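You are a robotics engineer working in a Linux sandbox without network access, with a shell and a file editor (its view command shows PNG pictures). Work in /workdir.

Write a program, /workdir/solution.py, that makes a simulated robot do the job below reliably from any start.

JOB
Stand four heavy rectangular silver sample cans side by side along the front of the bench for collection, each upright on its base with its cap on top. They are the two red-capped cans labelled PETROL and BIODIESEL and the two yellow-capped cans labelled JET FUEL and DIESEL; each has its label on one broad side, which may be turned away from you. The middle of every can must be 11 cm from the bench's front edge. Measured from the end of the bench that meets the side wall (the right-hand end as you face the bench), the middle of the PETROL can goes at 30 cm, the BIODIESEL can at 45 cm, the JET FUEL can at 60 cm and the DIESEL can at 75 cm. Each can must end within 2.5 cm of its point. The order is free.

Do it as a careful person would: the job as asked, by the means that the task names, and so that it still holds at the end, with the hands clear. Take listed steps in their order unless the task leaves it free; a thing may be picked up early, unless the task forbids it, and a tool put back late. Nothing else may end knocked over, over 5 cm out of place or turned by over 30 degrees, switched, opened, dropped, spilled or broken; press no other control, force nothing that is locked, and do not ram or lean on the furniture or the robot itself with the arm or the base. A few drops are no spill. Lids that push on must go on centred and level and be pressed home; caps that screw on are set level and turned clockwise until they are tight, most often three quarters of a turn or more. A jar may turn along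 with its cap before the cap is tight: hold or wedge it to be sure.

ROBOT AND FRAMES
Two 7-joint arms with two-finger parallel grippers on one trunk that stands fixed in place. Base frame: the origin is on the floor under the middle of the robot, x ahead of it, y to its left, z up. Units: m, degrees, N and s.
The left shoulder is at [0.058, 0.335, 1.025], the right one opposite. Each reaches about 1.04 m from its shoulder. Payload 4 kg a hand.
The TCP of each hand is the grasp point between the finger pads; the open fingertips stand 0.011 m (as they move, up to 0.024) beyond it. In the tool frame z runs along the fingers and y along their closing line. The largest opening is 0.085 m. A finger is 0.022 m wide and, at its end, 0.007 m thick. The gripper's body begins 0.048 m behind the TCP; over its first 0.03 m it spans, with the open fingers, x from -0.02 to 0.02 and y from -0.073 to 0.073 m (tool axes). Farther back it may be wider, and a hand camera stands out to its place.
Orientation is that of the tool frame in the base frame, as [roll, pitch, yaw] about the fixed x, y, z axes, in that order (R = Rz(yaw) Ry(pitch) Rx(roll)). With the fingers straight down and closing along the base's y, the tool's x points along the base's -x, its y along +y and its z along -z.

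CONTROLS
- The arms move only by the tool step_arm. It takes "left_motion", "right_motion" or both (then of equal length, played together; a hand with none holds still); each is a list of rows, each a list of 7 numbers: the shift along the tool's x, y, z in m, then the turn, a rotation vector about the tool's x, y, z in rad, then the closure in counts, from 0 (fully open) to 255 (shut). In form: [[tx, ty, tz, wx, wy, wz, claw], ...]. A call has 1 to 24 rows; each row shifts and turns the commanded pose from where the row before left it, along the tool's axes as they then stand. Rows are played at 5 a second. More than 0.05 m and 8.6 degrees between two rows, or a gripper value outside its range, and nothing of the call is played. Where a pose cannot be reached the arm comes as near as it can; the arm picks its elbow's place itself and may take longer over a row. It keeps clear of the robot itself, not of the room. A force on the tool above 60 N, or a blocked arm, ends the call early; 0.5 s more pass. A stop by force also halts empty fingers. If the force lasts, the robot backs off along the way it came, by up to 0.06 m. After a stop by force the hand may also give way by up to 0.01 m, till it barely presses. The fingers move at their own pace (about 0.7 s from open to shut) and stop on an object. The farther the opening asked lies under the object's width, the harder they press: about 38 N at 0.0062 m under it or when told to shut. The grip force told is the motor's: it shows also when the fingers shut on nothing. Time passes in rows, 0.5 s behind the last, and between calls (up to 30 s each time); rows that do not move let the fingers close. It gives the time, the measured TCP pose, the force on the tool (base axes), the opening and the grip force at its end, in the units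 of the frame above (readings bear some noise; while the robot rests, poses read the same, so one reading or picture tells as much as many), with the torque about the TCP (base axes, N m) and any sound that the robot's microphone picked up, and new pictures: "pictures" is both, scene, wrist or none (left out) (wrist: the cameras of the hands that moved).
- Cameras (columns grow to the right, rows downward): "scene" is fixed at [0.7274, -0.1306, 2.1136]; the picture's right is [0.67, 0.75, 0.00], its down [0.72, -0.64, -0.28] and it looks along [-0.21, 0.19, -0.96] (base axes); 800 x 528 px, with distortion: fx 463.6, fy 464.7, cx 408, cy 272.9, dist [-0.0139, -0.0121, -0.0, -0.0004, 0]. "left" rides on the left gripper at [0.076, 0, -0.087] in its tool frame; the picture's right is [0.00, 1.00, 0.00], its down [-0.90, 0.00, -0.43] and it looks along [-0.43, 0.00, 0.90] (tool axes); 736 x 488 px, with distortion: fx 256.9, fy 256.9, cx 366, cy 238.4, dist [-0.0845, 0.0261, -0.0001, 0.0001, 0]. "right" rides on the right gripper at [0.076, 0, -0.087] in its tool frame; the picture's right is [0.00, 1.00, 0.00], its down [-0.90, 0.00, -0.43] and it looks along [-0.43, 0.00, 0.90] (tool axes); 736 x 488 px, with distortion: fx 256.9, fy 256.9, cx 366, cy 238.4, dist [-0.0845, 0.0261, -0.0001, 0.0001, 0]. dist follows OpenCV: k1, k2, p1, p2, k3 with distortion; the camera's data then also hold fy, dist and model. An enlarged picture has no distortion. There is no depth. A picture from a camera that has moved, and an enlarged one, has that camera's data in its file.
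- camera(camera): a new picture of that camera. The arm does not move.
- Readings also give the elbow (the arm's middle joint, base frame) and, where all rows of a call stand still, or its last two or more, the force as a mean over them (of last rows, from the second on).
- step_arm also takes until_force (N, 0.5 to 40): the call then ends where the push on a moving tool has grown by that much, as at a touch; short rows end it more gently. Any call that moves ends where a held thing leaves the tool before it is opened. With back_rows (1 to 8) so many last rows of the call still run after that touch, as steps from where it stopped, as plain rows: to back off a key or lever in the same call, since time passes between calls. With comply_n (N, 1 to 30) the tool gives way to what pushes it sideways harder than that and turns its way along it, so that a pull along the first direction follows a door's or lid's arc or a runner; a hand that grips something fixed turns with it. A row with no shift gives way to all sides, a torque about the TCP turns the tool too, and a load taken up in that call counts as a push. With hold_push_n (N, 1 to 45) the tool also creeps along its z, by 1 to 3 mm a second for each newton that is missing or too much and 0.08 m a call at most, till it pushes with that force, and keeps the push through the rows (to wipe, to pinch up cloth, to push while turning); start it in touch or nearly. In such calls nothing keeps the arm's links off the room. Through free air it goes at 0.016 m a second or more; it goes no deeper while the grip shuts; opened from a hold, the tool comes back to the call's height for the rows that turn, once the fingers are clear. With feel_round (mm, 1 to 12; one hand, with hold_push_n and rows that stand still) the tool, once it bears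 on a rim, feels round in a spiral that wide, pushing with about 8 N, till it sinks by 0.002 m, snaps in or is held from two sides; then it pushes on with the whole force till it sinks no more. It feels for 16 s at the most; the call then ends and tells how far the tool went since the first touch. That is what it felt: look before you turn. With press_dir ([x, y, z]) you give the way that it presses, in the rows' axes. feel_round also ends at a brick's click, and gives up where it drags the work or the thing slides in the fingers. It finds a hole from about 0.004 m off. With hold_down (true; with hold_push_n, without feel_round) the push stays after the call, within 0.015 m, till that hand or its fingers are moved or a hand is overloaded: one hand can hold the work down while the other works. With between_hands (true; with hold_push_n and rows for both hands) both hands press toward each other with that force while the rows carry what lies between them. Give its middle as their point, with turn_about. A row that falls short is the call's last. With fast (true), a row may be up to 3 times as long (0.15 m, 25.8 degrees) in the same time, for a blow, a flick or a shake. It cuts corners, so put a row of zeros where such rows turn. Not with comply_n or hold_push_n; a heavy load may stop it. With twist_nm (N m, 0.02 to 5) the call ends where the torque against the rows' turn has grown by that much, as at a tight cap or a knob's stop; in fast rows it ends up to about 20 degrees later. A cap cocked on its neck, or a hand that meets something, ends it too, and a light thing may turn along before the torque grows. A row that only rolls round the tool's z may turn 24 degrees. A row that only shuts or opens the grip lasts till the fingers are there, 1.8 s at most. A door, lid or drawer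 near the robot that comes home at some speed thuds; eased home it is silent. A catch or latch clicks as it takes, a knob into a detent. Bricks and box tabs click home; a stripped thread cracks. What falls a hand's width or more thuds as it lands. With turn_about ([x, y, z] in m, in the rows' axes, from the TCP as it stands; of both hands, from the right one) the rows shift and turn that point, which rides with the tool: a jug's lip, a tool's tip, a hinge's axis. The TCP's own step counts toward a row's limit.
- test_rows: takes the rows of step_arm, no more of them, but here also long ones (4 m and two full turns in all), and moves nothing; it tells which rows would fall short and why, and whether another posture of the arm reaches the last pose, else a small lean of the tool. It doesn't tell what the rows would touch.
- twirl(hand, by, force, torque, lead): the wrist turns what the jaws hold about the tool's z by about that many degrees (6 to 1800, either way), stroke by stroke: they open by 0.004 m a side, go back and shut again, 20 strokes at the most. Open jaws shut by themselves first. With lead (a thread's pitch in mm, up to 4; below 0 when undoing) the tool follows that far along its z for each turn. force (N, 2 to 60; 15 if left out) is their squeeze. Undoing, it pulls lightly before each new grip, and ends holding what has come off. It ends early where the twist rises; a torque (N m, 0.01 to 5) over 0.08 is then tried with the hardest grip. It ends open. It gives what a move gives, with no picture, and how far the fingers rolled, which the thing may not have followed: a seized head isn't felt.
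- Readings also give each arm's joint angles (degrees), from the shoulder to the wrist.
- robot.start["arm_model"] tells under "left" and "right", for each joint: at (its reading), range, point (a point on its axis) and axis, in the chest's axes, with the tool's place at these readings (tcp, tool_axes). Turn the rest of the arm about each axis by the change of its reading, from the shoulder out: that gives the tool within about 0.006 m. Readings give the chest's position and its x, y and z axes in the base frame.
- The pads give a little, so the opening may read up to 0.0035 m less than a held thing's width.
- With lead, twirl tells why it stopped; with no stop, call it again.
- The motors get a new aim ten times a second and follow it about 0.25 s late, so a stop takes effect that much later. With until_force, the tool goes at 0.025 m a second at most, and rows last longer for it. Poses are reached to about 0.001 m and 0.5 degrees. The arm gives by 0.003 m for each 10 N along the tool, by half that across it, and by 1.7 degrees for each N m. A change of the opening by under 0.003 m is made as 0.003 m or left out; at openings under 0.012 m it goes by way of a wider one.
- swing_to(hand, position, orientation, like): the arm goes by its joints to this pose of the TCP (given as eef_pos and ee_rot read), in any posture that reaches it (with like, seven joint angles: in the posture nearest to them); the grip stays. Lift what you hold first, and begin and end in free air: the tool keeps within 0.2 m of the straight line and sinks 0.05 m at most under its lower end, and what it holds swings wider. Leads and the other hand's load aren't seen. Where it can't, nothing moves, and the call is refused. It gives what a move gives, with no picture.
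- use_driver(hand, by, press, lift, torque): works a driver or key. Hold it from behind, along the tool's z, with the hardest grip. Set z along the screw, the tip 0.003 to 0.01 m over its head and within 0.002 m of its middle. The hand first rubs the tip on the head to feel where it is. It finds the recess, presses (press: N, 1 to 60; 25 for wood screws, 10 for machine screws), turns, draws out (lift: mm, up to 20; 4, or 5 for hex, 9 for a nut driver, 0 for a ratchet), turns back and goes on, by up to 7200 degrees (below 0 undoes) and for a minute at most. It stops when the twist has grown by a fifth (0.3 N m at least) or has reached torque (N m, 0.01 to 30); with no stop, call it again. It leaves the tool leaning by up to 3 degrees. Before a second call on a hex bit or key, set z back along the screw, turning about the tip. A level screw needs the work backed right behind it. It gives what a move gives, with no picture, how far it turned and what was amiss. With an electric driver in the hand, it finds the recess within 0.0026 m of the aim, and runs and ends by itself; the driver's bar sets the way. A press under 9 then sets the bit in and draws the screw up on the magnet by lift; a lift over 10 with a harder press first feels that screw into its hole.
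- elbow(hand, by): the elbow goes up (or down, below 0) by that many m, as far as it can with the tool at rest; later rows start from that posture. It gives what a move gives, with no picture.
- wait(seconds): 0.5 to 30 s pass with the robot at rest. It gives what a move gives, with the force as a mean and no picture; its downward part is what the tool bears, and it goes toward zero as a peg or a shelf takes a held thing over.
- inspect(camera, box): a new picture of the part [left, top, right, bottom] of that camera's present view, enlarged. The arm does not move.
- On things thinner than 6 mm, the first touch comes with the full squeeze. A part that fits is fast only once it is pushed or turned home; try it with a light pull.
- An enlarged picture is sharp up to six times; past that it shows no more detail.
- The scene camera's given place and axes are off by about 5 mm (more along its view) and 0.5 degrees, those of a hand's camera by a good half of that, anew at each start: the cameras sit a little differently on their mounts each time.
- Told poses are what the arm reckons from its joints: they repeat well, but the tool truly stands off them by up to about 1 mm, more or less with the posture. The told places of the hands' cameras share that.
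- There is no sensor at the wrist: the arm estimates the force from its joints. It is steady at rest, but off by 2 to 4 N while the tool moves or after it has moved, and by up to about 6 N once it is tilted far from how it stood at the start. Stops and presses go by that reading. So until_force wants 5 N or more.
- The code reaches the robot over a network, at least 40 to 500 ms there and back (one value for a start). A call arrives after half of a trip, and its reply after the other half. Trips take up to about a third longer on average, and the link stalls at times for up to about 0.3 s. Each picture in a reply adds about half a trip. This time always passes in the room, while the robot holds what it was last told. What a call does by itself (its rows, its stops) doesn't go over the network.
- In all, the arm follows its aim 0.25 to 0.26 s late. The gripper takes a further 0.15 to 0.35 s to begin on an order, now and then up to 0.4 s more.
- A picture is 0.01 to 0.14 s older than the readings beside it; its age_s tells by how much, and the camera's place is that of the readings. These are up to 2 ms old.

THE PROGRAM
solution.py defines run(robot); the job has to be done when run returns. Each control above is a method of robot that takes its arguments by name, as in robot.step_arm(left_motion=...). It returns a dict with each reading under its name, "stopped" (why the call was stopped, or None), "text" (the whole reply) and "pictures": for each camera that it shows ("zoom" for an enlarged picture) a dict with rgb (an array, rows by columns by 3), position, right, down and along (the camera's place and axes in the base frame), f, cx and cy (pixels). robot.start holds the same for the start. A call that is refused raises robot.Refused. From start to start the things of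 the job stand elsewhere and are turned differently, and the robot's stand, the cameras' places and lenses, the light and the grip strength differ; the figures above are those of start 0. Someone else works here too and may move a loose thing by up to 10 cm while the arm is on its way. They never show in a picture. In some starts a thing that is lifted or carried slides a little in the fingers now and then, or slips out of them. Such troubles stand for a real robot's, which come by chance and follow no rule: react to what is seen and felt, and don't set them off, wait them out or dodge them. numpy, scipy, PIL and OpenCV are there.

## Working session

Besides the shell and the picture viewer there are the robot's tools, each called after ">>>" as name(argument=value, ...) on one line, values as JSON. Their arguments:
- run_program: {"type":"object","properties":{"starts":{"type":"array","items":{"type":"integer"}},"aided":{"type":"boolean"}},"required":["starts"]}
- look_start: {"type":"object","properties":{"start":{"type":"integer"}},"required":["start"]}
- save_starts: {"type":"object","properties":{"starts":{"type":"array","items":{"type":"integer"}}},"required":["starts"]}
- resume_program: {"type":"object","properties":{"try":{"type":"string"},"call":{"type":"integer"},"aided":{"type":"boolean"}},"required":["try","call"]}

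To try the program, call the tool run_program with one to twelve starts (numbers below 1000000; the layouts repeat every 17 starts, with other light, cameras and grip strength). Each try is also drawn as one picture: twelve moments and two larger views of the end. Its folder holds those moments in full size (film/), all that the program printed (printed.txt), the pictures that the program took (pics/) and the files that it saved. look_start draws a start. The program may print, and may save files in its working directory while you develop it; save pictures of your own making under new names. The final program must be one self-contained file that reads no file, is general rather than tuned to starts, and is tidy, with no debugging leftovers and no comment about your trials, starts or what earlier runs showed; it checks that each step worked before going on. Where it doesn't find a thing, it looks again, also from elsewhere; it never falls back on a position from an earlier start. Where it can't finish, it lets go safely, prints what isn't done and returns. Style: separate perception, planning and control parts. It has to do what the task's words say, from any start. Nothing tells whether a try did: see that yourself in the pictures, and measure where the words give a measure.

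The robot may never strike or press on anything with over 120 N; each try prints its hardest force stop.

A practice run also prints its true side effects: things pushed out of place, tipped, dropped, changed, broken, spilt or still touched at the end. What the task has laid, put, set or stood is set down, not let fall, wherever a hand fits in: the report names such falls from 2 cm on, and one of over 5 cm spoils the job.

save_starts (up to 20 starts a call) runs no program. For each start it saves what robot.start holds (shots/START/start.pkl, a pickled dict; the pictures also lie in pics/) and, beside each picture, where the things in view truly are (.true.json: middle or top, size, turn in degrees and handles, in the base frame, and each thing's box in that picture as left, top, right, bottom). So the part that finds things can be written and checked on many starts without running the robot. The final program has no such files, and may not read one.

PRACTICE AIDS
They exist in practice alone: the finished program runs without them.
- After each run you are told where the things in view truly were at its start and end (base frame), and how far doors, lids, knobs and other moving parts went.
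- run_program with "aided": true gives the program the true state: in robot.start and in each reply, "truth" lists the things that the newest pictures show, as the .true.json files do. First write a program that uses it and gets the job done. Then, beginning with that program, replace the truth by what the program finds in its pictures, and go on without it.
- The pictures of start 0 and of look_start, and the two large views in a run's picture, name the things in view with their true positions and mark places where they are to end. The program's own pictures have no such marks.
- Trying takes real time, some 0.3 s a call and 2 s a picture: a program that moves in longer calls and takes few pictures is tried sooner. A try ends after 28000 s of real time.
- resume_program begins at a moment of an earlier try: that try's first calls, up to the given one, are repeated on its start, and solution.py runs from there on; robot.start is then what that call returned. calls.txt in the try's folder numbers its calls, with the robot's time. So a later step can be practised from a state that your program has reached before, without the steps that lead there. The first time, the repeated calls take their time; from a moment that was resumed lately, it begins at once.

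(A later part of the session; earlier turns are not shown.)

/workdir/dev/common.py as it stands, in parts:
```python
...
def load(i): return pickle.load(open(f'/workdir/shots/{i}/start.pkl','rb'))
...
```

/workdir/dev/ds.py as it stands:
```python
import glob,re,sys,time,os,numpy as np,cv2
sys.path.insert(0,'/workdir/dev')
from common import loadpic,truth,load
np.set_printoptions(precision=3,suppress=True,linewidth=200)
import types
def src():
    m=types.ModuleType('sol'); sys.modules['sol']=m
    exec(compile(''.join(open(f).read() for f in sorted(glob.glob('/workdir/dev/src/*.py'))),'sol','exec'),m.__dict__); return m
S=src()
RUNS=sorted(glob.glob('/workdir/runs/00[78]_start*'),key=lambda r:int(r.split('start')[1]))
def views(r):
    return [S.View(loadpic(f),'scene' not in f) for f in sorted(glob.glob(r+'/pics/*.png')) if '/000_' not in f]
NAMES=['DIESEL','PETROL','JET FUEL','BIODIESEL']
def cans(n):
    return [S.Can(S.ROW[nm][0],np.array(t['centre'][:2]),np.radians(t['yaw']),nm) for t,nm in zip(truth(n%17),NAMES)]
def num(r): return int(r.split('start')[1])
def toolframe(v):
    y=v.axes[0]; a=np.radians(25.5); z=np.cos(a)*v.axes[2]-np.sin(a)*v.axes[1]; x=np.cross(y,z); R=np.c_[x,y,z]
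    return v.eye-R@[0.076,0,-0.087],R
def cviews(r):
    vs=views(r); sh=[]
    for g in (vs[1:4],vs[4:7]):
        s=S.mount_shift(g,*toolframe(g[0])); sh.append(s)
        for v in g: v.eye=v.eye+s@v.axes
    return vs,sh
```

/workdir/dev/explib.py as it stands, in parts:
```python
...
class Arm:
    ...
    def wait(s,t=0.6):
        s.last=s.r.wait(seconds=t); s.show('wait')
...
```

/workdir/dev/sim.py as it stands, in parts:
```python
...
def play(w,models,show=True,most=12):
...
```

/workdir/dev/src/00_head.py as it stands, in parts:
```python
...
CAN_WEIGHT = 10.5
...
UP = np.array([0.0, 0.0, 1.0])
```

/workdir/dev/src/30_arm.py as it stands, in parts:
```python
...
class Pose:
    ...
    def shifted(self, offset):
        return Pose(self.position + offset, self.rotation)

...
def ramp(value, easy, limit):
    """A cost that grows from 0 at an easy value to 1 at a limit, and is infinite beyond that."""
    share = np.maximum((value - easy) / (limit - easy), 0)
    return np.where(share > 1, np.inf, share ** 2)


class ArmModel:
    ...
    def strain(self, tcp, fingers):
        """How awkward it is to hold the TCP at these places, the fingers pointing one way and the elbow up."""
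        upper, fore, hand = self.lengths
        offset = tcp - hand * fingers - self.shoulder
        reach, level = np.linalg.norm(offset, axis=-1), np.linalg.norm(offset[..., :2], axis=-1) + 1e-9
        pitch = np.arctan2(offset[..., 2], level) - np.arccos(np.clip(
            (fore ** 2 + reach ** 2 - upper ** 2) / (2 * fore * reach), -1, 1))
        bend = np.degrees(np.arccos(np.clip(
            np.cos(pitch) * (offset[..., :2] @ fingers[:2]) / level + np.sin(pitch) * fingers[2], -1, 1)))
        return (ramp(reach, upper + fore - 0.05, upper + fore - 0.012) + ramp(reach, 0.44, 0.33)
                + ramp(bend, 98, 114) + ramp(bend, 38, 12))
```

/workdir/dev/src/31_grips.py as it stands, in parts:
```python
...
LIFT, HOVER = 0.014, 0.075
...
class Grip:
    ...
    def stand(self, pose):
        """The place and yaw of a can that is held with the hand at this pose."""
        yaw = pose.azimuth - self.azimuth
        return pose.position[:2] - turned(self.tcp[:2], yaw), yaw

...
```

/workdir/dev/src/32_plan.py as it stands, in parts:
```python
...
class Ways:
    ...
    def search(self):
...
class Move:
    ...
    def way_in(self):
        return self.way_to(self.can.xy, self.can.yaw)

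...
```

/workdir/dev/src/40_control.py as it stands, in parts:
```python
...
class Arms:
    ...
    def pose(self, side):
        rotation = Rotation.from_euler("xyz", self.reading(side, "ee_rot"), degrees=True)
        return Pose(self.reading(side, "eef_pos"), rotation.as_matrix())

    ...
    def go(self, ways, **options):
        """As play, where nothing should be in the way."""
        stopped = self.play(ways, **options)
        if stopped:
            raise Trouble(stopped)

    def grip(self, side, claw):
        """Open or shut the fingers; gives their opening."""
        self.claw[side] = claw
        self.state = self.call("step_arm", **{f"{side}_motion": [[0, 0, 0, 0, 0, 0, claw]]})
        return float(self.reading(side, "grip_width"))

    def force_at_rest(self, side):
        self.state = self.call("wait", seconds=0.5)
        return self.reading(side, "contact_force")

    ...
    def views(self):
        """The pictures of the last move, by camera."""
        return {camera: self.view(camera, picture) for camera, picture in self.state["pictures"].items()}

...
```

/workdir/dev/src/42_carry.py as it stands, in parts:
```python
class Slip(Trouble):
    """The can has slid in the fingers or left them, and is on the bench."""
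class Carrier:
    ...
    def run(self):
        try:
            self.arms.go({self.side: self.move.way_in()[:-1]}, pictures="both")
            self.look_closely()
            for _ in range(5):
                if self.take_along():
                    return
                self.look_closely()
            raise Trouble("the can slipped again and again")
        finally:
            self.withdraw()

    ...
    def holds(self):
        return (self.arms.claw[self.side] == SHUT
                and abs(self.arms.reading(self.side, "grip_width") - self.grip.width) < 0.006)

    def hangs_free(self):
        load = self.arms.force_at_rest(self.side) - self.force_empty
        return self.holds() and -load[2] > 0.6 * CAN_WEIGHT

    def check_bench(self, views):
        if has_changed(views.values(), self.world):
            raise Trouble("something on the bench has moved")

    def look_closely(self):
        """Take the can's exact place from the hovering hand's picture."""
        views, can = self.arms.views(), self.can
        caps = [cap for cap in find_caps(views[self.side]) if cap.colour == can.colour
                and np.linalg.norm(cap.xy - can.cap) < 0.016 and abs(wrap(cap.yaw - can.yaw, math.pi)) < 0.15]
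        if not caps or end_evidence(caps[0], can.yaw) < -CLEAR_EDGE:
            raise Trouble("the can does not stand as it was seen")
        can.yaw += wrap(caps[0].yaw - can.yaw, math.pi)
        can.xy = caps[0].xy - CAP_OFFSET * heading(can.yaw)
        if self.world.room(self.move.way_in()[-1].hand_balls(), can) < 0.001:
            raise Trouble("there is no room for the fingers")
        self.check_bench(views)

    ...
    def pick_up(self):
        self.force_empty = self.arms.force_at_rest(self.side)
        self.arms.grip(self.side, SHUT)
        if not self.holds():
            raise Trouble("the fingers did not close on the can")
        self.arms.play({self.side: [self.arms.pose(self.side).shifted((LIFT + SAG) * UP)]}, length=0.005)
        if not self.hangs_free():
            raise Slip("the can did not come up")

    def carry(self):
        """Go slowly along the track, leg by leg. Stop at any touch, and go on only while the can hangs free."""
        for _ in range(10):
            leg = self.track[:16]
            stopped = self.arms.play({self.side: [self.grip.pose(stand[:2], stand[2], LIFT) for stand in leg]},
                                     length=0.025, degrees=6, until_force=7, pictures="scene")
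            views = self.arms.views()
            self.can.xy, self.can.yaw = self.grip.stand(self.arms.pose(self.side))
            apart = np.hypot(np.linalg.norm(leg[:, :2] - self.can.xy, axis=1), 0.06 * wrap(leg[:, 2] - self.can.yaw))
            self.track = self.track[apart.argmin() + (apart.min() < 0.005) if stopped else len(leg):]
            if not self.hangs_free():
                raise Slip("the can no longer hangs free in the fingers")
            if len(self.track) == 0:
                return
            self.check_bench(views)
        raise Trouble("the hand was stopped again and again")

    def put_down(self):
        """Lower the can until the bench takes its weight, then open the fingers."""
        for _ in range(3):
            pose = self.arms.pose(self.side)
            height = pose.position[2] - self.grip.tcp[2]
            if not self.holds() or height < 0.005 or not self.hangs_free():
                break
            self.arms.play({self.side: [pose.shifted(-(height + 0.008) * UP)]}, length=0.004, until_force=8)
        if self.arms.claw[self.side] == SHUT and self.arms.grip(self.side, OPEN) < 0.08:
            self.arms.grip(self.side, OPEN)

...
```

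```bash
cd /workdir; sed -n 66,84p runs/012_start66/calls.txt | cut -c1-260; python3 - <<'EOF'
import re,glob,ast
for f in sorted(glob.glob('/workdir/runs/01*/log.txt')):
    L=open(f).read().split('\n')
    for i,l in enumerate(L):
        if 'rows4' in l and 'rows1' in L[i-1] and 'wait' in L[i+1]:
            g=lambda s:[ast.literal_eval(x) for x in re.findall(r'\[[^\]]*\]',s)[:4]]
            a,b,c=g(L[i-2]),g(L[i-1]),g(L[i+1])
            dz=c[0][2]-b[0][2]
            if dz<0.0135 or c[0][0]>0.84: print(f[14:-8],L[i].split()[3],c[0],'dz %.4f'%dz,'dF %.1f'%(c[2][2]-a[2][2]),re.search(r'w\S+',L[i+1][20:]).group(),c[3])
EOF
grep -h "rows1" runs/012_start66/log.txt | grep -v "rows1[0-9]" | cut -c1-160
```

```text
66 206.2 s wait
67 207.8 s step_arm
68 210.1 s step_arm
69 213.7 s step_arm
70 215.0 s swing_to
71 216.4 s step_arm
72 219.5 s step_arm
73 222.9 s step_arm
74 224.9 s step_arm
75 230.6 s swing_to
76 233.0 s swing_to
77 241.4 s step_arm
78 246.7 s step_arm
79 248.2 s wait
80 250.7 s step_arm
81 252.3 s step_arm
82 253.4 s wait
83 263.4 s step_arm
84 264.6 s wait
011_start33 l [0.8728, 0.0534, 1.1942] dz 0.0091 dF -8.7 ws0 [20, 43, -17, 49, 59, 38, -55]
011_start33 l [0.8696, 0.0463, 1.1992] dz 0.0142 dF -9.2 ws0 [22, 43, -15, 48, 58, 40, -56]
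011_start33 l [0.7615, 0.2194, 1.2006] dz 0.0129 dF -10.4 ws0 [8, 29, -27, 66, 62, 58, -68]
011_start42 l [0.697, 0.0882, 1.202] dz 0.0127 dF -10.7 ws0 [14, 25, -27, 64, 40, 57, -44]
011_start45 l [0.8743, 0.0452, 1.1975] dz 0.0117 dF -7.7 ws0 [21, 44, -16, 47, 59, 39, -55]
011_start45 l [0.7689, 0.2036, 1.2018] dz 0.0118 dF -10.1 ws0 [13, 35, -21, 48, 46, 69, -52]
011_start48 l [0.8641, 0.0025, 1.1888] dz 0.0057 dF -10.2 ws0 [25, 47, -19, 43, 64, 45, -58]
012_start51 l [0.8124, -0.0807, 1.1896] dz 0.0049 dF -11.0 ws0 [30, 49, -30, 41, 78, 55, -65]
012_start53 l [0.6932, 0.1682, 1.1696] dz 0.0134 dF -10.0 ws0 [8, 36, 32, 56, -68, 89, 87]
012_start54 l [0.848, 0.0383, 1.197] dz 0.0125 dF -10.5 ws0 [20, 41, -21, 53, 66, 41, -62]
012_start56 l [0.8074, -0.0054, 1.2016] dz 0.0118 dF -11.3 ws0 [26, 44, -24, 39, 54, 58, -48]
012_start56 l [0.7036, 0.2113, 1.2047] dz 0.0127 dF -10.1 ws0 [9, 31, -26, 49, 39, 79, -48]
012_start57 l [0.7049, 0.1496, 1.1701] dz 0.0135 dF -10.4 w0.07/37.1 [8, 38, 29, 53, -67, 88, 84]
012_start60 l [0.8522, 0.0625, 1.2005] dz 0.0155 dF -10.4 ws0 [20, 40, -16, 56, 63, 37, -61]
012_start61 l [0.5064, 0.2583, 1.1518] dz 0.0110 dF -9.0 ws0 [36, 18, 58, 76, -35, 94, 88]
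012_start63 l [0.5281, 0.2, 1.1523] dz 0.0107 dF -11.1 ws0 [33, 19, 44, 72, -33, 90, 78]
012_start64 l [0.8373, 0.0759, 1.199] dz 0.0123 dF -10.8 ws0 [19, 41, -17, 45, 42, 50, -39]
012_start66 r [0.88, 0.0197, 1.1855] dz 0.0012 dF -6.8 ws0 [28, 55, -24, 27, 67, 53, -53]
012_start66 r [0.8364, -0.0244, 1.1966] dz 0.0098 dF -9.1 ws0 [24, 48, -25, 33, 56, 60, -47]
  19 67.4 step_arm r rows1 [0.678, -0.1002, 1.1522] [-180.0, -29.7, 4.9] F[-4.3, -2.1, 1.0] w0.07/22.2 q[13, 30, -24, 56, 26, 69, -30] []  
  26 87.3 step_arm r rows1 [0.5475, -0.3502, 1.1528] [180.0, -30.2, 5.5] F[-1.8, -2.1, 0.4] w0.0853/0.1 q[-28, 4, -23, 91, -5, 56, 12] []  
  39 130.4 step_arm r rows1 [0.7134, 0.08, 1.156] [-180.0, -50.1, 60.1] F[-3.8, -1.4, 1.0] w0.07/23.0 q[19, 38, -3, 53, -35, 52, 51] []  
  44 146.1 step_arm r rows1 [0.5599, -0.0615, 1.1692] [-180.0, -50.0, 90.2] F[-3.1, -0.9, -9.7] w0.07/21.9 q[-6, 28, -17, 69, -43, 79, 88] ['scene']  
  49 153.1 step_arm r rows1 [0.5603, -0.0619, 1.1601] [180.0, -50.3, 90.3] F[-4.0, -1.8, 0.3] w0.0853/0.0 q[-6, 28, -17, 70, -43, 78, 90] []  
  62 198.3 step_arm r rows1 [0.8777, 0.0186, 1.1843] [179.5, -64.9, -1.0] F[-5.3, -2.7, 0.3] w0.034/23.1 q[28, 54, -23, 31, 69, 51, -57] []  
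  67 207.8 step_arm r rows1 [0.8108, -0.0424, 1.2107] [-177.8, -65.9, -13.3] F[-3.0, -1.7, -1.2] w0.0853/0.0 q[29, 41, -16, 52, 72, 56, -75] []  
  80 250.7 step_arm r rows1 [0.835, -0.0245, 1.1868] [179.9, -55.4, -2.2] F[-2.3, -1.4, 1.2] w0.0328/23.0 q[24, 47, -24, 37, 57, 58, -50] []  
  89 276.3 step_arm r rows1 [0.5456, -0.2224, 1.1867] [-179.7, -55.4, -3.4] F[-3.0, -2.0, -0.4] w0.0853/0.0 q[1, -6, -24, 110, 43, 31, -57] []  
  102 313.4 step_arm l rows1 [0.6942, 0.35, 1.1906] [179.9, -35.3, 20.4] F[1.2, -0.2, 5.1] w0.034/22.8 q[-2, 22, -12, 63, 22, 64, -32] []  
  109 335.8 step_arm l rows1 [0.5546, 0.0765, 1.1909] [-179.9, -34.9, -0.6] F[-0.7, -0.1, -0.2] w0.0848/0.1 q[22, 14, -23, 75, 30, 67, -48] []  
```

```bash
cd /workdir; for r in 012_start51 011_start48 011_start33; do echo == $r; grep -A17 "MOVE BIODIESEL" runs/$r/log.txt | grep -v truth | cut -c1-220; done; python3 - <<'EOF'
import pickle
s=pickle.load(open('/workdir/shots/0/start.pkl','rb'))
print(s['arm_model']['right']['range'])
EOF
```

```text
== 012_start51
MOVE BIODIESEL left cap(0) az-2>-2 t65 len0.26 tight0.034 gain1.12 end [ 0.5601 -0.0486 -1.6078]
  56 181.5 step_arm l rows16 [0.7466, -0.0797, 1.2607] [179.9, -65.3, -2.1] F[1.0, -1.0, -1.0] w0.0852/0.1 q[33, 40, -31, 46, 76, 60, -65] ['scene', 'left']  
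  ok look_closely [ 0.8191 -0.0558] -91.9
  57 187.0 step_arm l rows6 [0.8102, -0.0797, 1.1804] [179.6, -64.8, -1.8] F[0.0, 0.1, -0.4] w0.0852/0.0 q[30, 49, -30, 44, 79, 53, -68] ['scene', 'left']  
  ok reach_down [ 0.8191 -0.0558] -91.9
  58 188.9 wait l rows0 [0.8099, -0.0799, 1.1808] [179.6, -64.8, -1.9] F[0.0, 0.1, -0.4] w0.0852/0.0 q[30, 49, -30, 44, 79, 53, -68] []  
  59 191.0 step_arm l rows1 [0.8085, -0.0807, 1.1847] [179.8, -65.3, -1.9] F[-0.8, -0.9, 2.6] w0.0336/41.9 q[30, 48, -30, 44, 79, 54, -69] []  
  60 192.5 step_arm l rows4 [0.812, -0.081, 1.1898] [179.2, -64.3, -1.4] F[-0.2, -1.8, -11.4] w0.0336/42.0 q[30, 49, -30, 41, 77, 55, -65] []  
  61 193.7 wait l rows0 [0.8124, -0.0807, 1.1896] [179.4, -64.3, -1.6] F[-0.1, -1.6, -11.4] w0.0336/41.5 q[30, 49, -30, 41, 78, 55, -65] []  
  ok pick_up [ 0.8191 -0.0558] -91.9
  62 202.1 step_arm l rows16 [0.6381, -0.0692, 1.2038] [-179.5, -65.5, -2.7] F[2.0, -0.9, -11.1] w0.0336/42.0 q[35, 29, -29, 76, 82, 60, -89] ['scene']  
  63 203.4 wait l rows0 [0.6382, -0.0692, 1.2038] [-179.5, -65.5, -2.7] F[2.1, -0.9, -11.2] w0.0336/42.0 q[35, 29, -29, 76, 82, 60, -89] []  
  64 207.9 step_arm l rows9 [0.5511, -0.0743, 1.1983] [-179.3, -65.1, -2.3] F[1.9, 0.4, -11.6] w0.0336/41.8 q[40, 24, -32, 85, 82, 68, -97] ['scene']  
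  65 209.2 wait l rows0 [0.5508, -0.0738, 1.198] [-179.3, -65.0, -2.3] F[1.4, -0.8, -10.7] w0.0336/41.9 q[40, 24, -32, 85, 82, 68, -97] []  
== 011_start48
MOVE BIODIESEL left cap(0) az-2>-2 t65 len0.34 tight0.035 gain1.16 end [ 0.61   -0.1521 -1.6073]
  76 251.4 step_arm l rows15 [0.8016, 0.0083, 1.2575] [-179.9, -64.8, -2.1] F[0.4, 2.2, 1.0] w0.0848/0.2 q[25, 37, -22, 50, 63, 49, -58] ['scene', 'left']  
  ok look_closely [0.8713 0.0298] -91.3
  77 258.3 step_arm l rows6 [0.8624, 0.0033, 1.181] [-179.8, -64.8, -1.6] F[0.5, 2.8, 0.7] w0.0848/0.0 q[25, 46, -18, 46, 66, 43, -61] ['scene', 'left']  
  ok reach_down [0.8713 0.0298] -91.3
  78 260.3 wait l rows0 [0.8623, 0.0034, 1.1815] [-179.9, -64.8, -1.6] F[0.6, 3.0, 0.8] w0.0848/0.1 q[25, 46, -19, 46, 66, 43, -61] []  
  79 262.8 step_arm l rows1 [0.8621, 0.0045, 1.1831] [-179.8, -65.3, -1.4] F[-1.6, 3.9, 2.2] w0.034/32.2 q[25, 46, -18, 46, 66, 42, -62] []  
  80 264.4 step_arm l rows4 [0.864, 0.0023, 1.1908] [179.7, -64.5, -0.9] F[-0.7, 2.1, -10.0] w0.034/33.1 q[25, 47, -19, 43, 64, 45, -58] []  
  81 265.7 wait l rows0 [0.8641, 0.0025, 1.1888] [-179.3, -64.5, -1.9] F[-0.5, 2.8, -9.4] w0.034/32.1 q[25, 47, -19, 43, 64, 45, -58] []  
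  ok pick_up [0.8713 0.0298] -91.3
  82 277.7 step_arm l rows16 [0.6757, -0.1702, 1.2064] [179.7, -65.6, -1.9] F[1.3, 1.4, -8.7] w0.034/32.5 q[50, 42, -14, 49, 72, 61, -77] ['scene']  
  83 279.2 wait l rows0 [0.6758, -0.1701, 1.2063] [179.8, -65.6, -1.9] F[1.3, 1.4, -8.6] w0.034/32.4 q[50, 42, -14, 49, 72, 61, -77] []  
  84 283.5 step_arm l rows7 [0.6008, -0.1767, 1.1976] [180.0, -65.0, -2.1] F[0.4, 1.5, -10.0] w0.034/32.0 q[55, 37, -15, 60, 74, 66, -85] ['scene']  
  85 285.0 wait l rows0 [0.6009, -0.1768, 1.1978] [179.9, -65.1, -2.1] F[0.4, 1.5, -9.7] w0.034/32.8 q[55, 37, -15, 60, 74, 66, -85] []  
== 011_start33
MOVE BIODIESEL left cap(0) az-3>-3 t65 len0.41 tight0.034 gain1.32 end [ 0.5622 -0.15   -1.6163]
  74 237.3 step_arm l rows14 [0.8108, 0.0593, 1.2614] [-179.9, -65.4, -2.5] F[1.6, 5.3, -0.2] w0.0852/0.0 q[21, 33, -17, 56, 57, 41, -54] ['scene', 'left']  
  ok look_closely [0.8811 0.0781] -92.0
  75 243.2 step_arm l rows6 [0.8713, 0.0532, 1.1802] [-179.9, -65.2, -2.0] F[0.6, 3.2, -1.0] w0.0852/0.1 q[22, 43, -12, 53, 60, 35, -59] ['scene', 'left']  
  ok reach_down [0.8811 0.0781] -92.0
  76 245.5 wait l rows0 [0.8713, 0.0532, 1.1803] [-179.9, -65.2, -2.0] F[0.6, 2.9, -1.0] w0.0852/0.0 q[22, 43, -12, 53, 60, 35, -59] []  
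  77 247.5 step_arm l rows1 [0.8706, 0.0541, 1.1851] [-179.9, -65.2, -2.0] F[-0.6, 4.9, 4.4] w0.0336/23.8 q[21, 42, -13, 52, 59, 35, -58] []  
  78 249.5 step_arm l rows4 [0.8721, 0.0527, 1.1955] [179.4, -64.4, -1.5] F[0.5, 3.2, -9.1] w0.0336/23.4 q[20, 43, -17, 49, 59, 38, -55] []  
  79 250.9 wait l rows0 [0.8728, 0.0534, 1.1942] [-179.6, -64.6, -2.4] F[0.7, 3.3, -9.7] w0.0336/24.2 q[20, 43, -17, 49, 59, 38, -55] []  
  ok pick_up [0.8811 0.0781] -92.0
  80 252.4 step_arm l rows16 [0.8678, 0.0461, 1.2021] [179.8, -65.7, -2.2] F[1.5, 4.7, 3.2] w0.0353/0.6 q[21, 42, -16, 50, 60, 37, -57] ['scene'] stopped in row 1 (left hand): the force on the tool changed by as much as 
  81 254.0 wait l rows0 [0.8679, 0.0453, 1.1983] [180.0, -65.3, -2.5] F[2.3, 2.8, 0.4] w0.0336/23.4 q[21, 43, -16, 50, 60, 37, -57] []  
!! carry Slip('the can no longer hangs free in the fingers')
  82 255.3 wait l rows0 [0.8678, 0.0454, 1.1983] [180.0, -65.2, -2.5] F[2.4, 2.7, 0.6] w0.0336/23.9 q[21, 43, -16, 50, 60, 37, -56] []  
  83 257.0 step_arm l rows1 [0.8675, 0.048, 1.1988] [180.0, -65.2, -2.2] F[1.6, 6.5, 0.3] w0.0852/0.0 q[21, 42, -16, 50, 60, 38, -57] []  
[[-175.0, 175.0], [-126.0, 126.0], [-175.0, 175.0], [2.0, 145.0], [-175.0, 175.0], [-117.0, 117.0], [-175.0, 175.0]]
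```

```bash
cd /workdir/dev; cat sim.py; for r in ../runs/01*_start*; do n=${r##*start}; echo $((n%17)) $r $(grep -m1 things $r/log.txt | sed 's/array//g'); done | sort -n
```

```text
from ds import *
CORNER={0:(.45,-.5),5:(.45,-.5),8:(.45,-.5),13:(.45,-.5),1:(.5,-.55),11:(.5,-.6),14:(.5,-.6),15:(.45,-.65)}
CYL={0:(.87,-.277),1:(.825,-.224),2:(.87,-.384),3:(.876,-.234),4:(.703,-.271),5:(.874,-.229),6:(.879,-.284),7:(.755,-.27),8:(.697,-.169),9:(.877,-.185),10:(.722,-.269),11:(.924,-.229),12:(.701,-.271),13:(.827,-.163),14:(.886,-.271),15:(.874,-.185),16:(.874,-.14)}
def world(n):
    c=np.array(CORNER.get(n,(.45,-.6)))
    return S.World(S.Bench(c,0.0),cans(n),[S.Thing(np.array(CYL[n])),S.Thing(c+[.42,.85]),S.Thing(c+[.42,1.12])])
def desc(m):
    g=m.grip; return '%s %s %s az%.0f>%.0f t%.0f len%.2f tight%.3f gain%.2f'%(m.can.name,m.arm.side[0],'body' if g.width>.05 else 'cap(%d)'%round(np.degrees(S.wrap(g.azimuth-np.pi/2,np.pi))),np.degrees(S.wrap(m.track[0,2]+g.azimuth)),np.degrees(S.wrap(m.track[-1,2]+g.azimuth)),np.degrees(g.tilt),np.linalg.norm(np.diff(m.track[:,:2],axis=0),axis=1).sum(),m.tightest,m.gain)
def draw(w,m):
    im=np.full((260,560,3),255,np.uint8); P=lambda xy:np.c_[(0.75-np.atleast_2d(xy)[:,1])*400,(1.05-np.atleast_2d(xy)[:,0])*400].round().astype(np.int32)
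    cv2.polylines(im,[P(w.bench.place(np.array([[.6,0],[0,0],[0,1.5]])))],False,(0,0,0))
    for t in w.things: cv2.circle(im,tuple(map(int,P(t.xy)[0])),19,(200,100,0),-1)
    if m:
        for s in m.track[::2]: cv2.polylines(im,[P(s[:2]+S.turned(S.footprint(0),s[2]))],True,(0,200,0))
        for k in (0,-1):
            for b in m.grip.pose(m.track[k,:2],m.track[k,2]).hand_balls(): cv2.circle(im,tuple(map(int,P(b[:2])[0])),int(b[3]*400),(180,180,180))
    for c in w.cans:
        col=(0,0,255) if c.colour=='red' else (0,180,220); cv2.polylines(im,[P(c.place(S.footprint(0)))],True,col,2); cv2.circle(im,tuple(map(int,P(c.cap)[0])),6,col,-1)
    for n in S.ROW: cv2.drawMarker(im,tuple(map(int,P(w.bench.goal(n))[0])),(0,0,0),0,8)
    return im
def play(w,models,show=True,most=12):
    pl=S.Planner(models); ims=[]
    for k in range(most):
        if all(w.miss(c)<S.NEAR_ENOUGH for c in w.cans): return k,ims
        t0=time.time(); m=pl.next_move(w); ims.append(draw(w,m))
        if m is None: print('  STUCK'); return -1,ims
        m.can.xy,m.can.yaw=m.track[-1,:2].copy(),m.track[-1,2]
        if show: print('  ',desc(m),'miss %.3f'%w.miss(m.can),'%.1fs'%(time.time()-t0))
    return -2,ims
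if __name__=='__main__':
    rows=[]
    for n in map(int,sys.argv[1:]):
        print(n); st=load(n); k,ims=play(world(n),{s:S.ArmModel(st,s) for s in S.SIDES})
        ims=(ims+[ims[0]*0]*5)[:5]; rows.append(np.hstack([cv2.resize(i,None,fx=.7,fy=.7,interpolation=cv2.INTER_AREA) for i in ims]))
    cv2.imwrite('o.png',np.vstack(rows))
0 ../runs/010_start0 things [([0.8685, 0.3588]), ([0.8684, 0.6238]), ([ 0.8719, -0.2699])]
0 ../runs/012_start51 things [([0.8705, 0.3544]), ([0.8608, 0.6145]), ([ 0.8769, -0.271 ])]
1 ../runs/011_start18 things [([0.9037, 0.3097]), ([ 0.8218, -0.2154]), ([0.9107, 0.5682])]
2 ../runs/012_start53 things [([0.8647, 0.2566]), ([ 0.8712, -0.3842]), ([0.863 , 0.5162])]
3 ../runs/012_start54 things [([0.8689, 0.2559]), ([0.8652, 0.5207]), ([ 0.8773, -0.2327])]
4 ../runs/011_start38 things [([0.8589, 0.2612]), ([ 0.7006, -0.2673]), ([0.8623, 0.5207])]
4 ../runs/012_start55 things [([0.8642, 0.2529]), ([ 0.7008, -0.2689]), ([0.8636, 0.5172])]
5 ../runs/012_start56 things [([ 0.8677, -0.2309]), ([0.8394, 0.3517]), ([0.8654, 0.6177])]
6 ../runs/012_start57 things [([0.8562, 0.2546]), ([0.8565, 0.5143]), ([ 0.8751, -0.2817])]
7 ../runs/012_start58 things [([0.8618, 0.2569]), ([0.864 , 0.5147]), ([ 0.7543, -0.2712])]
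8 ../runs/011_start42 things [([ 0.6972, -0.1677]), ([0.8552, 0.3593]), ([0.8641, 0.6176])]
9 ../runs/012_start60 things [([ 0.8749, -0.1863]), ([0.8576, 0.261 ]), ([0.8648, 0.522 ])]
10 ../runs/012_start61 things [([ 0.7188, -0.2702]), ([0.8594, 0.2563]), ([0.8676, 0.5188])]
11 ../runs/011_start45 things [([0.921 , 0.2526]), ([ 0.9211, -0.2318]), ([0.9138, 0.5143])]
12 ../runs/012_start63 things [([0.8605, 0.2552]), ([ 0.7007, -0.2668]), ([0.8669, 0.5165])]
13 ../runs/012_start64 things [([0.8512, 0.3513]), ([ 0.8258, -0.1623]), ([0.8661, 0.6159])]
14 ../runs/011_start48 things [([0.9126, 0.258 ]), ([ 0.8852, -0.2709]), ([0.9112, 0.5177])]
15 ../runs/012_start66 things [([0.8731, 0.2082]), ([ 0.8668, -0.1863]), ([0.8687, 0.4666])]
16 ../runs/011_start33 things [([0.859 , 0.5105]), ([0.8783, 0.2523]), ([ 0.8762, -0.1425])]
```

```bash
cd /workdir/dev; cat src/*.py > ../solution.py; cat >> ../solution.py <<'EOF'

def run(robot):
    np.set_printoptions(precision=4, suppress=True, linewidth=200)
    def show(t, r):
        print(t, r['right_eef_pos'], r['right_ee_rot'], r['right_contact_force'], r['right_grip_width'], r['right_joint angles'], r.get('stopped'), [(x['centre'], x.get('tilt')) for x in r.get('truth', []) if 'can' in x['name']][-1:])
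    r = robot.start; show('start', r)
    for k in range(4):
        R = Rotation.from_euler('xyz', r['right_ee_rot'], degrees=True).as_matrix()
        d = R.T @ [0, 0, 0.004]
        r = robot.step_arm(right_motion=[[*map(float, d), 0, 0, 0, 255]] * 2, pictures='scene'); show('up', r)
        r = robot.wait(seconds=1.0); show('wait', r)
    for k in range(4):
        R = Rotation.from_euler('xyz', r['right_ee_rot'], degrees=True).as_matrix()
        d = R.T @ [-0.005, -0.003, 0.0]
        r = robot.step_arm(right_motion=[[*map(float, d), 0, 0, 0, 255]] * 2, pictures='scene'); show('back', r)
EOF
```

```text
(no output)
```

>>> resume_program(try="012_start66", call=64, aided=true)

```text
start 66: the program ran to its end; ended at 216 s after 12 calls; force stops 0; side effects: sample can x4 is still touched; picture: runs/013_start66/film.png
truly, at the start (base frame, m): sample can middle [0.691, 0.376, 1.092], turned -70.0 degrees; sample can middle [0.691, -0.099, 1.092], turned -175.0 degrees; sample can middle [0.72, 0.091, 1.092], turned -120.0 degrees; sample can middle [0.889, 0.043, 1.092], turned -92.0 degrees
truly, at the end (base frame, m): sample can middle [0.691, 0.376, 1.092], turned -70.0 degrees; sample can middle [0.561, -0.349, 1.092], turned -174.0 degrees; sample can middle [0.561, -0.048, 1.092], turned -90.0 degrees; sample can middle [0.857, 0.019, 1.096], turned -91.0 degrees; measuring cylinder middle [0.877, -0.186, 1.12], turned -82.0 degrees; solvent bottle middle [0.873, 0.205, 1.11], turned -90.0 degrees
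start [0.88, 0.0197, 1.1854] [178.7, -64.0, -0.1] [-4.3, -2.0, -8.3] 0.034 [28.1, 55.1, -24.4, 27.4, 67.3, 53.2, -53.0] None [([0.891, 0.044, 1.093], 1)]
up [0.8816, 0.0205, 1.186] [177.8, -63.7, 0.5] [-3.9, -2.7, -8.3] 0.034 [28.6, 56.1, -24.6, 24.9, 66.8, 54.4, -51.1] None [([0.892, 0.044, 1.094], 1)]
wait [0.8816, 0.0205, 1.186] [177.8, -63.7, 0.6] [-4.0, -2.8, -7.7] 0.034 [28.6, 56.0, -24.6, 24.9, 66.7, 54.4, -51.1] None [([0.892, 0.044, 1.094], 1)]
up [0.8831, 0.0208, 1.1863] [178.0, -63.3, 0.5] [-3.8, -2.5, -6.2] 0.034 [28.8, 56.7, -24.5, 23.0, 65.6, 54.9, -49.4] stopped in row 2 (right hand): the arm was blocked; the commanded pose is now the measured one [([0.893, 0.044, 1.094], 1)]
wait [0.883, 0.0206, 1.1862] [178.1, -63.3, 0.4] [-4.0, -3.3, -4.1] 0.034 [28.8, 56.7, -24.5, 23.2, 65.6, 54.8, -49.6] None [([0.893, 0.044, 1.094], 1)]
up [0.8838, 0.0218, 1.187] [177.5, -62.8, 1.0] [-4.8, -2.8, -8.0] 0.034 [29.3, 57.7, -25.0, 20.2, 64.8, 56.2, -47.2] None [([0.893, 0.045, 1.094], 2)]
wait [0.884, 0.0216, 1.1869] [177.6, -62.8, 0.9] [-4.8, -2.5, -8.3] 0.034 [29.3, 57.7, -25.0, 20.2, 64.8, 56.2, -47.1] None [([0.894, 0.045, 1.094], 2)]
up [0.8853, 0.0224, 1.1874] [176.9, -62.5, 1.5] [-4.2, -3.0, -8.3] 0.034 [29.8, 58.8, -25.3, 17.3, 64.3, 57.4, -45.0] None [([0.894, 0.045, 1.095], 2)]
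wait [0.8853, 0.0225, 1.1874] [176.9, -62.5, 1.5] [-4.3, -3.0, -8.9] 0.034 [29.9, 58.8, -25.3, 17.3, 64.3, 57.4, -45.0] None [([0.894, 0.045, 1.095], 2)]
back [0.8763, 0.0155, 1.1868] [176.9, -62.5, 1.4] [-3.1, -1.4, -9.3] 0.034 [28.3, 55.1, -24.3, 25.7, 65.1, 55.3, -49.8] None [([0.887, 0.038, 1.094], 1)]
back [0.8654, 0.0095, 1.1873] [176.3, -62.2, 1.9] [-3.6, -1.5, -10.0] 0.034 [27.4, 52.1, -23.7, 31.8, 65.6, 54.1, -52.9] None [([0.876, 0.032, 1.094], 2)]
back [0.8552, 0.0035, 1.1874] [176.3, -62.3, 1.9] [-2.6, -1.7, -11.4] 0.034 [26.6, 49.4, -23.0, 37.5, 66.3, 52.7, -56.1] None [([0.866, 0.026, 1.094], 2)]
back [0.8458, -0.0028, 1.1891] [176.3, -62.4, 1.9] [-3.8, -2.3, -11.2] 0.034 [25.9, 47.0, -22.4, 42.0, 66.7, 51.5, -58.5] None [([0.857, 0.019, 1.096], 2)]
```

```bash
cd /workdir/dev; python3 - <<'EOF'
p='src/42_carry.py'; s=open(p).read()
s=s.replace('''            self.arms.go({self.side: self.move.way_in()[:-1]}, pictures="both")
            self.look_closely()
''','''            self.approach()
            self.look_closely()
''')
s=s.replace('''    def hangs_free(self):
        load = self.arms.force_at_rest(self.side) - self.force_empty
        return self.holds() and -load[2] > 0.6 * CAN_WEIGHT
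''','''    def height(self):
        """How far the hand is above where it holds a can that stands on the bench."""
        return self.arms.pose(self.side).position[2] - self.grip.tcp[2]

    def hangs_free(self):
        load = self.arms.force_at_rest(self.side) - self.force_empty
        return self.holds() and -load[2] > 0.6 * CAN_WEIGHT

    def follows_hand(self):
        """At its longest reach the arm cannot lift a can; there it draws it along the bench until it can."""
        return self.hangs_free() or (self.holds() and self.height() < LIFT / 2)
''')
s=s.replace('''    def look_closely(self):''','''    def approach(self):
        above, hover, _ = self.move.way_in()
        self.arms.go({self.side: [above]}, pictures="both")
        self.check_bench(self.arms.views())
        self.arms.go({self.side: [hover]}, pictures="both")

    def look_closely(self):''')
s=s.replace('''        if not self.hangs_free():
            raise Slip("the can did not come up")''','''        if not self.follows_hand():
            raise Slip("the can did not come up")''')
s=s.replace('''        """Go slowly along the track, leg by leg. Stop at any touch, and go on only while the can hangs free."""
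        for _ in range(10):
            leg = self.track[:16]
            stopped = self.arms.play({self.side: [self.grip.pose(stand[:2], stand[2], LIFT) for stand in leg]},
''','''        """Go slowly along the track, leg by leg. Stop at any touch, and go on only while the can follows."""
        for lift in [min(self.height(), LIFT)] + 9 * [LIFT]:
            leg = self.track[:16]
            stopped = self.arms.play({self.side: [self.grip.pose(stand[:2], stand[2], lift) for stand in leg]},
''')
s=s.replace('''            if not self.hangs_free():
                raise Slip("the can no longer hangs free in the fingers")''','''            if not self.follows_hand():
                raise Slip("the can no longer hangs free in the fingers")''')
s=s.replace('''            pose = self.arms.pose(self.side)
            height = pose.position[2] - self.grip.tcp[2]
            if not self.holds() or height < 0.005 or not self.hangs_free():
                break
            self.arms.play({self.side: [pose.shifted(-(height + 0.008) * UP)]}, length=0.004, until_force=8)
''','''            if not self.holds() or self.height() < 0.005 or not self.hangs_free():
                break
            below = self.arms.pose(self.side).shifted(-(self.height() + 0.008) * UP)
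            self.arms.play({self.side: [below]}, length=0.004, until_force=8)
''')
open(p,'w').write(s)
p='src/30_arm.py'; s=open(p).read()
s=s.replace('''        return (ramp(reach, upper + fore - 0.05, upper + fore - 0.012) + ramp(reach, 0.44, 0.33)
                + ramp(bend, 98, 114) + ramp(bend, 38, 12))''','''        lever = np.linalg.norm((tcp - self.shoulder)[..., :2], axis=-1)
        return (ramp(reach, upper + fore - 0.05, upper + fore - 0.012) + ramp(reach, 0.44, 0.33)
                + ramp(bend, 98, 114) + ramp(bend, 38, 12) + 4 * ramp(lever, 0.80, 1.04))''')
open(p,'w').write(s)
EOF
time python3 sim.py 15 16 11 14 9 0
```

```text
15
   PETROL r body az5>5 t30 len0.28 tight0.084 gain1.23 miss 0.000 6.4s
   JET FUEL r body az60>90 t50 len0.21 tight0.074 gain1.06 miss 0.000 3.4s
   DIESEL l cap(0) az20>0 t35 len0.31 tight0.031 gain0.97 miss 0.000 2.4s
   BIODIESEL r cap(0) az-2>-12 t65 len0.44 tight0.030 gain1.17 miss 0.000 1.5s
16
   PETROL r body az5>5 t30 len0.22 tight0.039 gain1.12 miss 0.000 6.4s
   JET FUEL r body az60>90 t50 len0.19 tight0.048 gain1.07 miss 0.000 4.6s
   BIODIESEL l cap(0) az-2>-2 t65 len0.42 tight0.034 gain1.29 miss 0.000 2.9s
   DIESEL l cap(0) az20>0 t55 len0.22 tight0.022 gain0.96 miss 0.000 1.0s
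11
   PETROL r body az5>5 t30 len0.17 tight0.048 gain1.07 miss 0.000 5.2s
   JET FUEL r body az60>90 t50 len0.17 tight0.019 gain1.02 miss 0.000 3.9s
   BIODIESEL l cap(0) az-2>-2 t65 len0.37 tight0.029 gain1.14 miss 0.000 2.3s
   DIESEL l cap(0) az20>0 t45 len0.18 tight0.025 gain0.86 miss 0.000 1.0s
14
   DIESEL l body az-70>-80 t50 len0.11 tight0.061 gain0.97 miss 0.000 5.2s
   JET FUEL l cap(0) az-30>0 t45 len0.14 tight0.028 gain0.83 miss 0.000 3.5s
   PETROL r body az5>5 t30 len0.21 tight0.052 gain1.11 miss 0.000 2.8s
   BIODIESEL l cap(0) az-2>-2 t65 len0.34 tight0.032 gain1.10 miss 0.000 1.0s
9
   PETROL r body az5>5 t30 len0.29 tight0.044 gain1.31 miss 0.000 5.3s
   JET FUEL r body az60>90 t50 len0.20 tight0.038 gain1.06 miss 0.000 3.1s
   BIODIESEL l cap(0) az-2>-2 t55 len0.40 tight0.035 gain1.27 miss 0.000 2.0s
   DIESEL l cap(0) az20>0 t35 len0.35 tight0.029 gain1.00 miss 0.000 1.0s
0
   JET FUEL r body az60>90 t40 len0.18 tight0.044 gain1.25 miss 0.000 6.3s
   PETROL r body az5>5 t30 len0.17 tight0.042 gain1.07 miss 0.000 3.5s
   BIODIESEL l cap(0) az-2>-2 t65 len0.26 tight0.036 gain1.09 miss 0.000 3.0s
   DIESEL l cap(0) az20>0 t45 len0.17 tight0.029 gain0.86 miss 0.000 1.0s
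real	1m19.483s
user	1m15.387s
sys	0m4.116s
```

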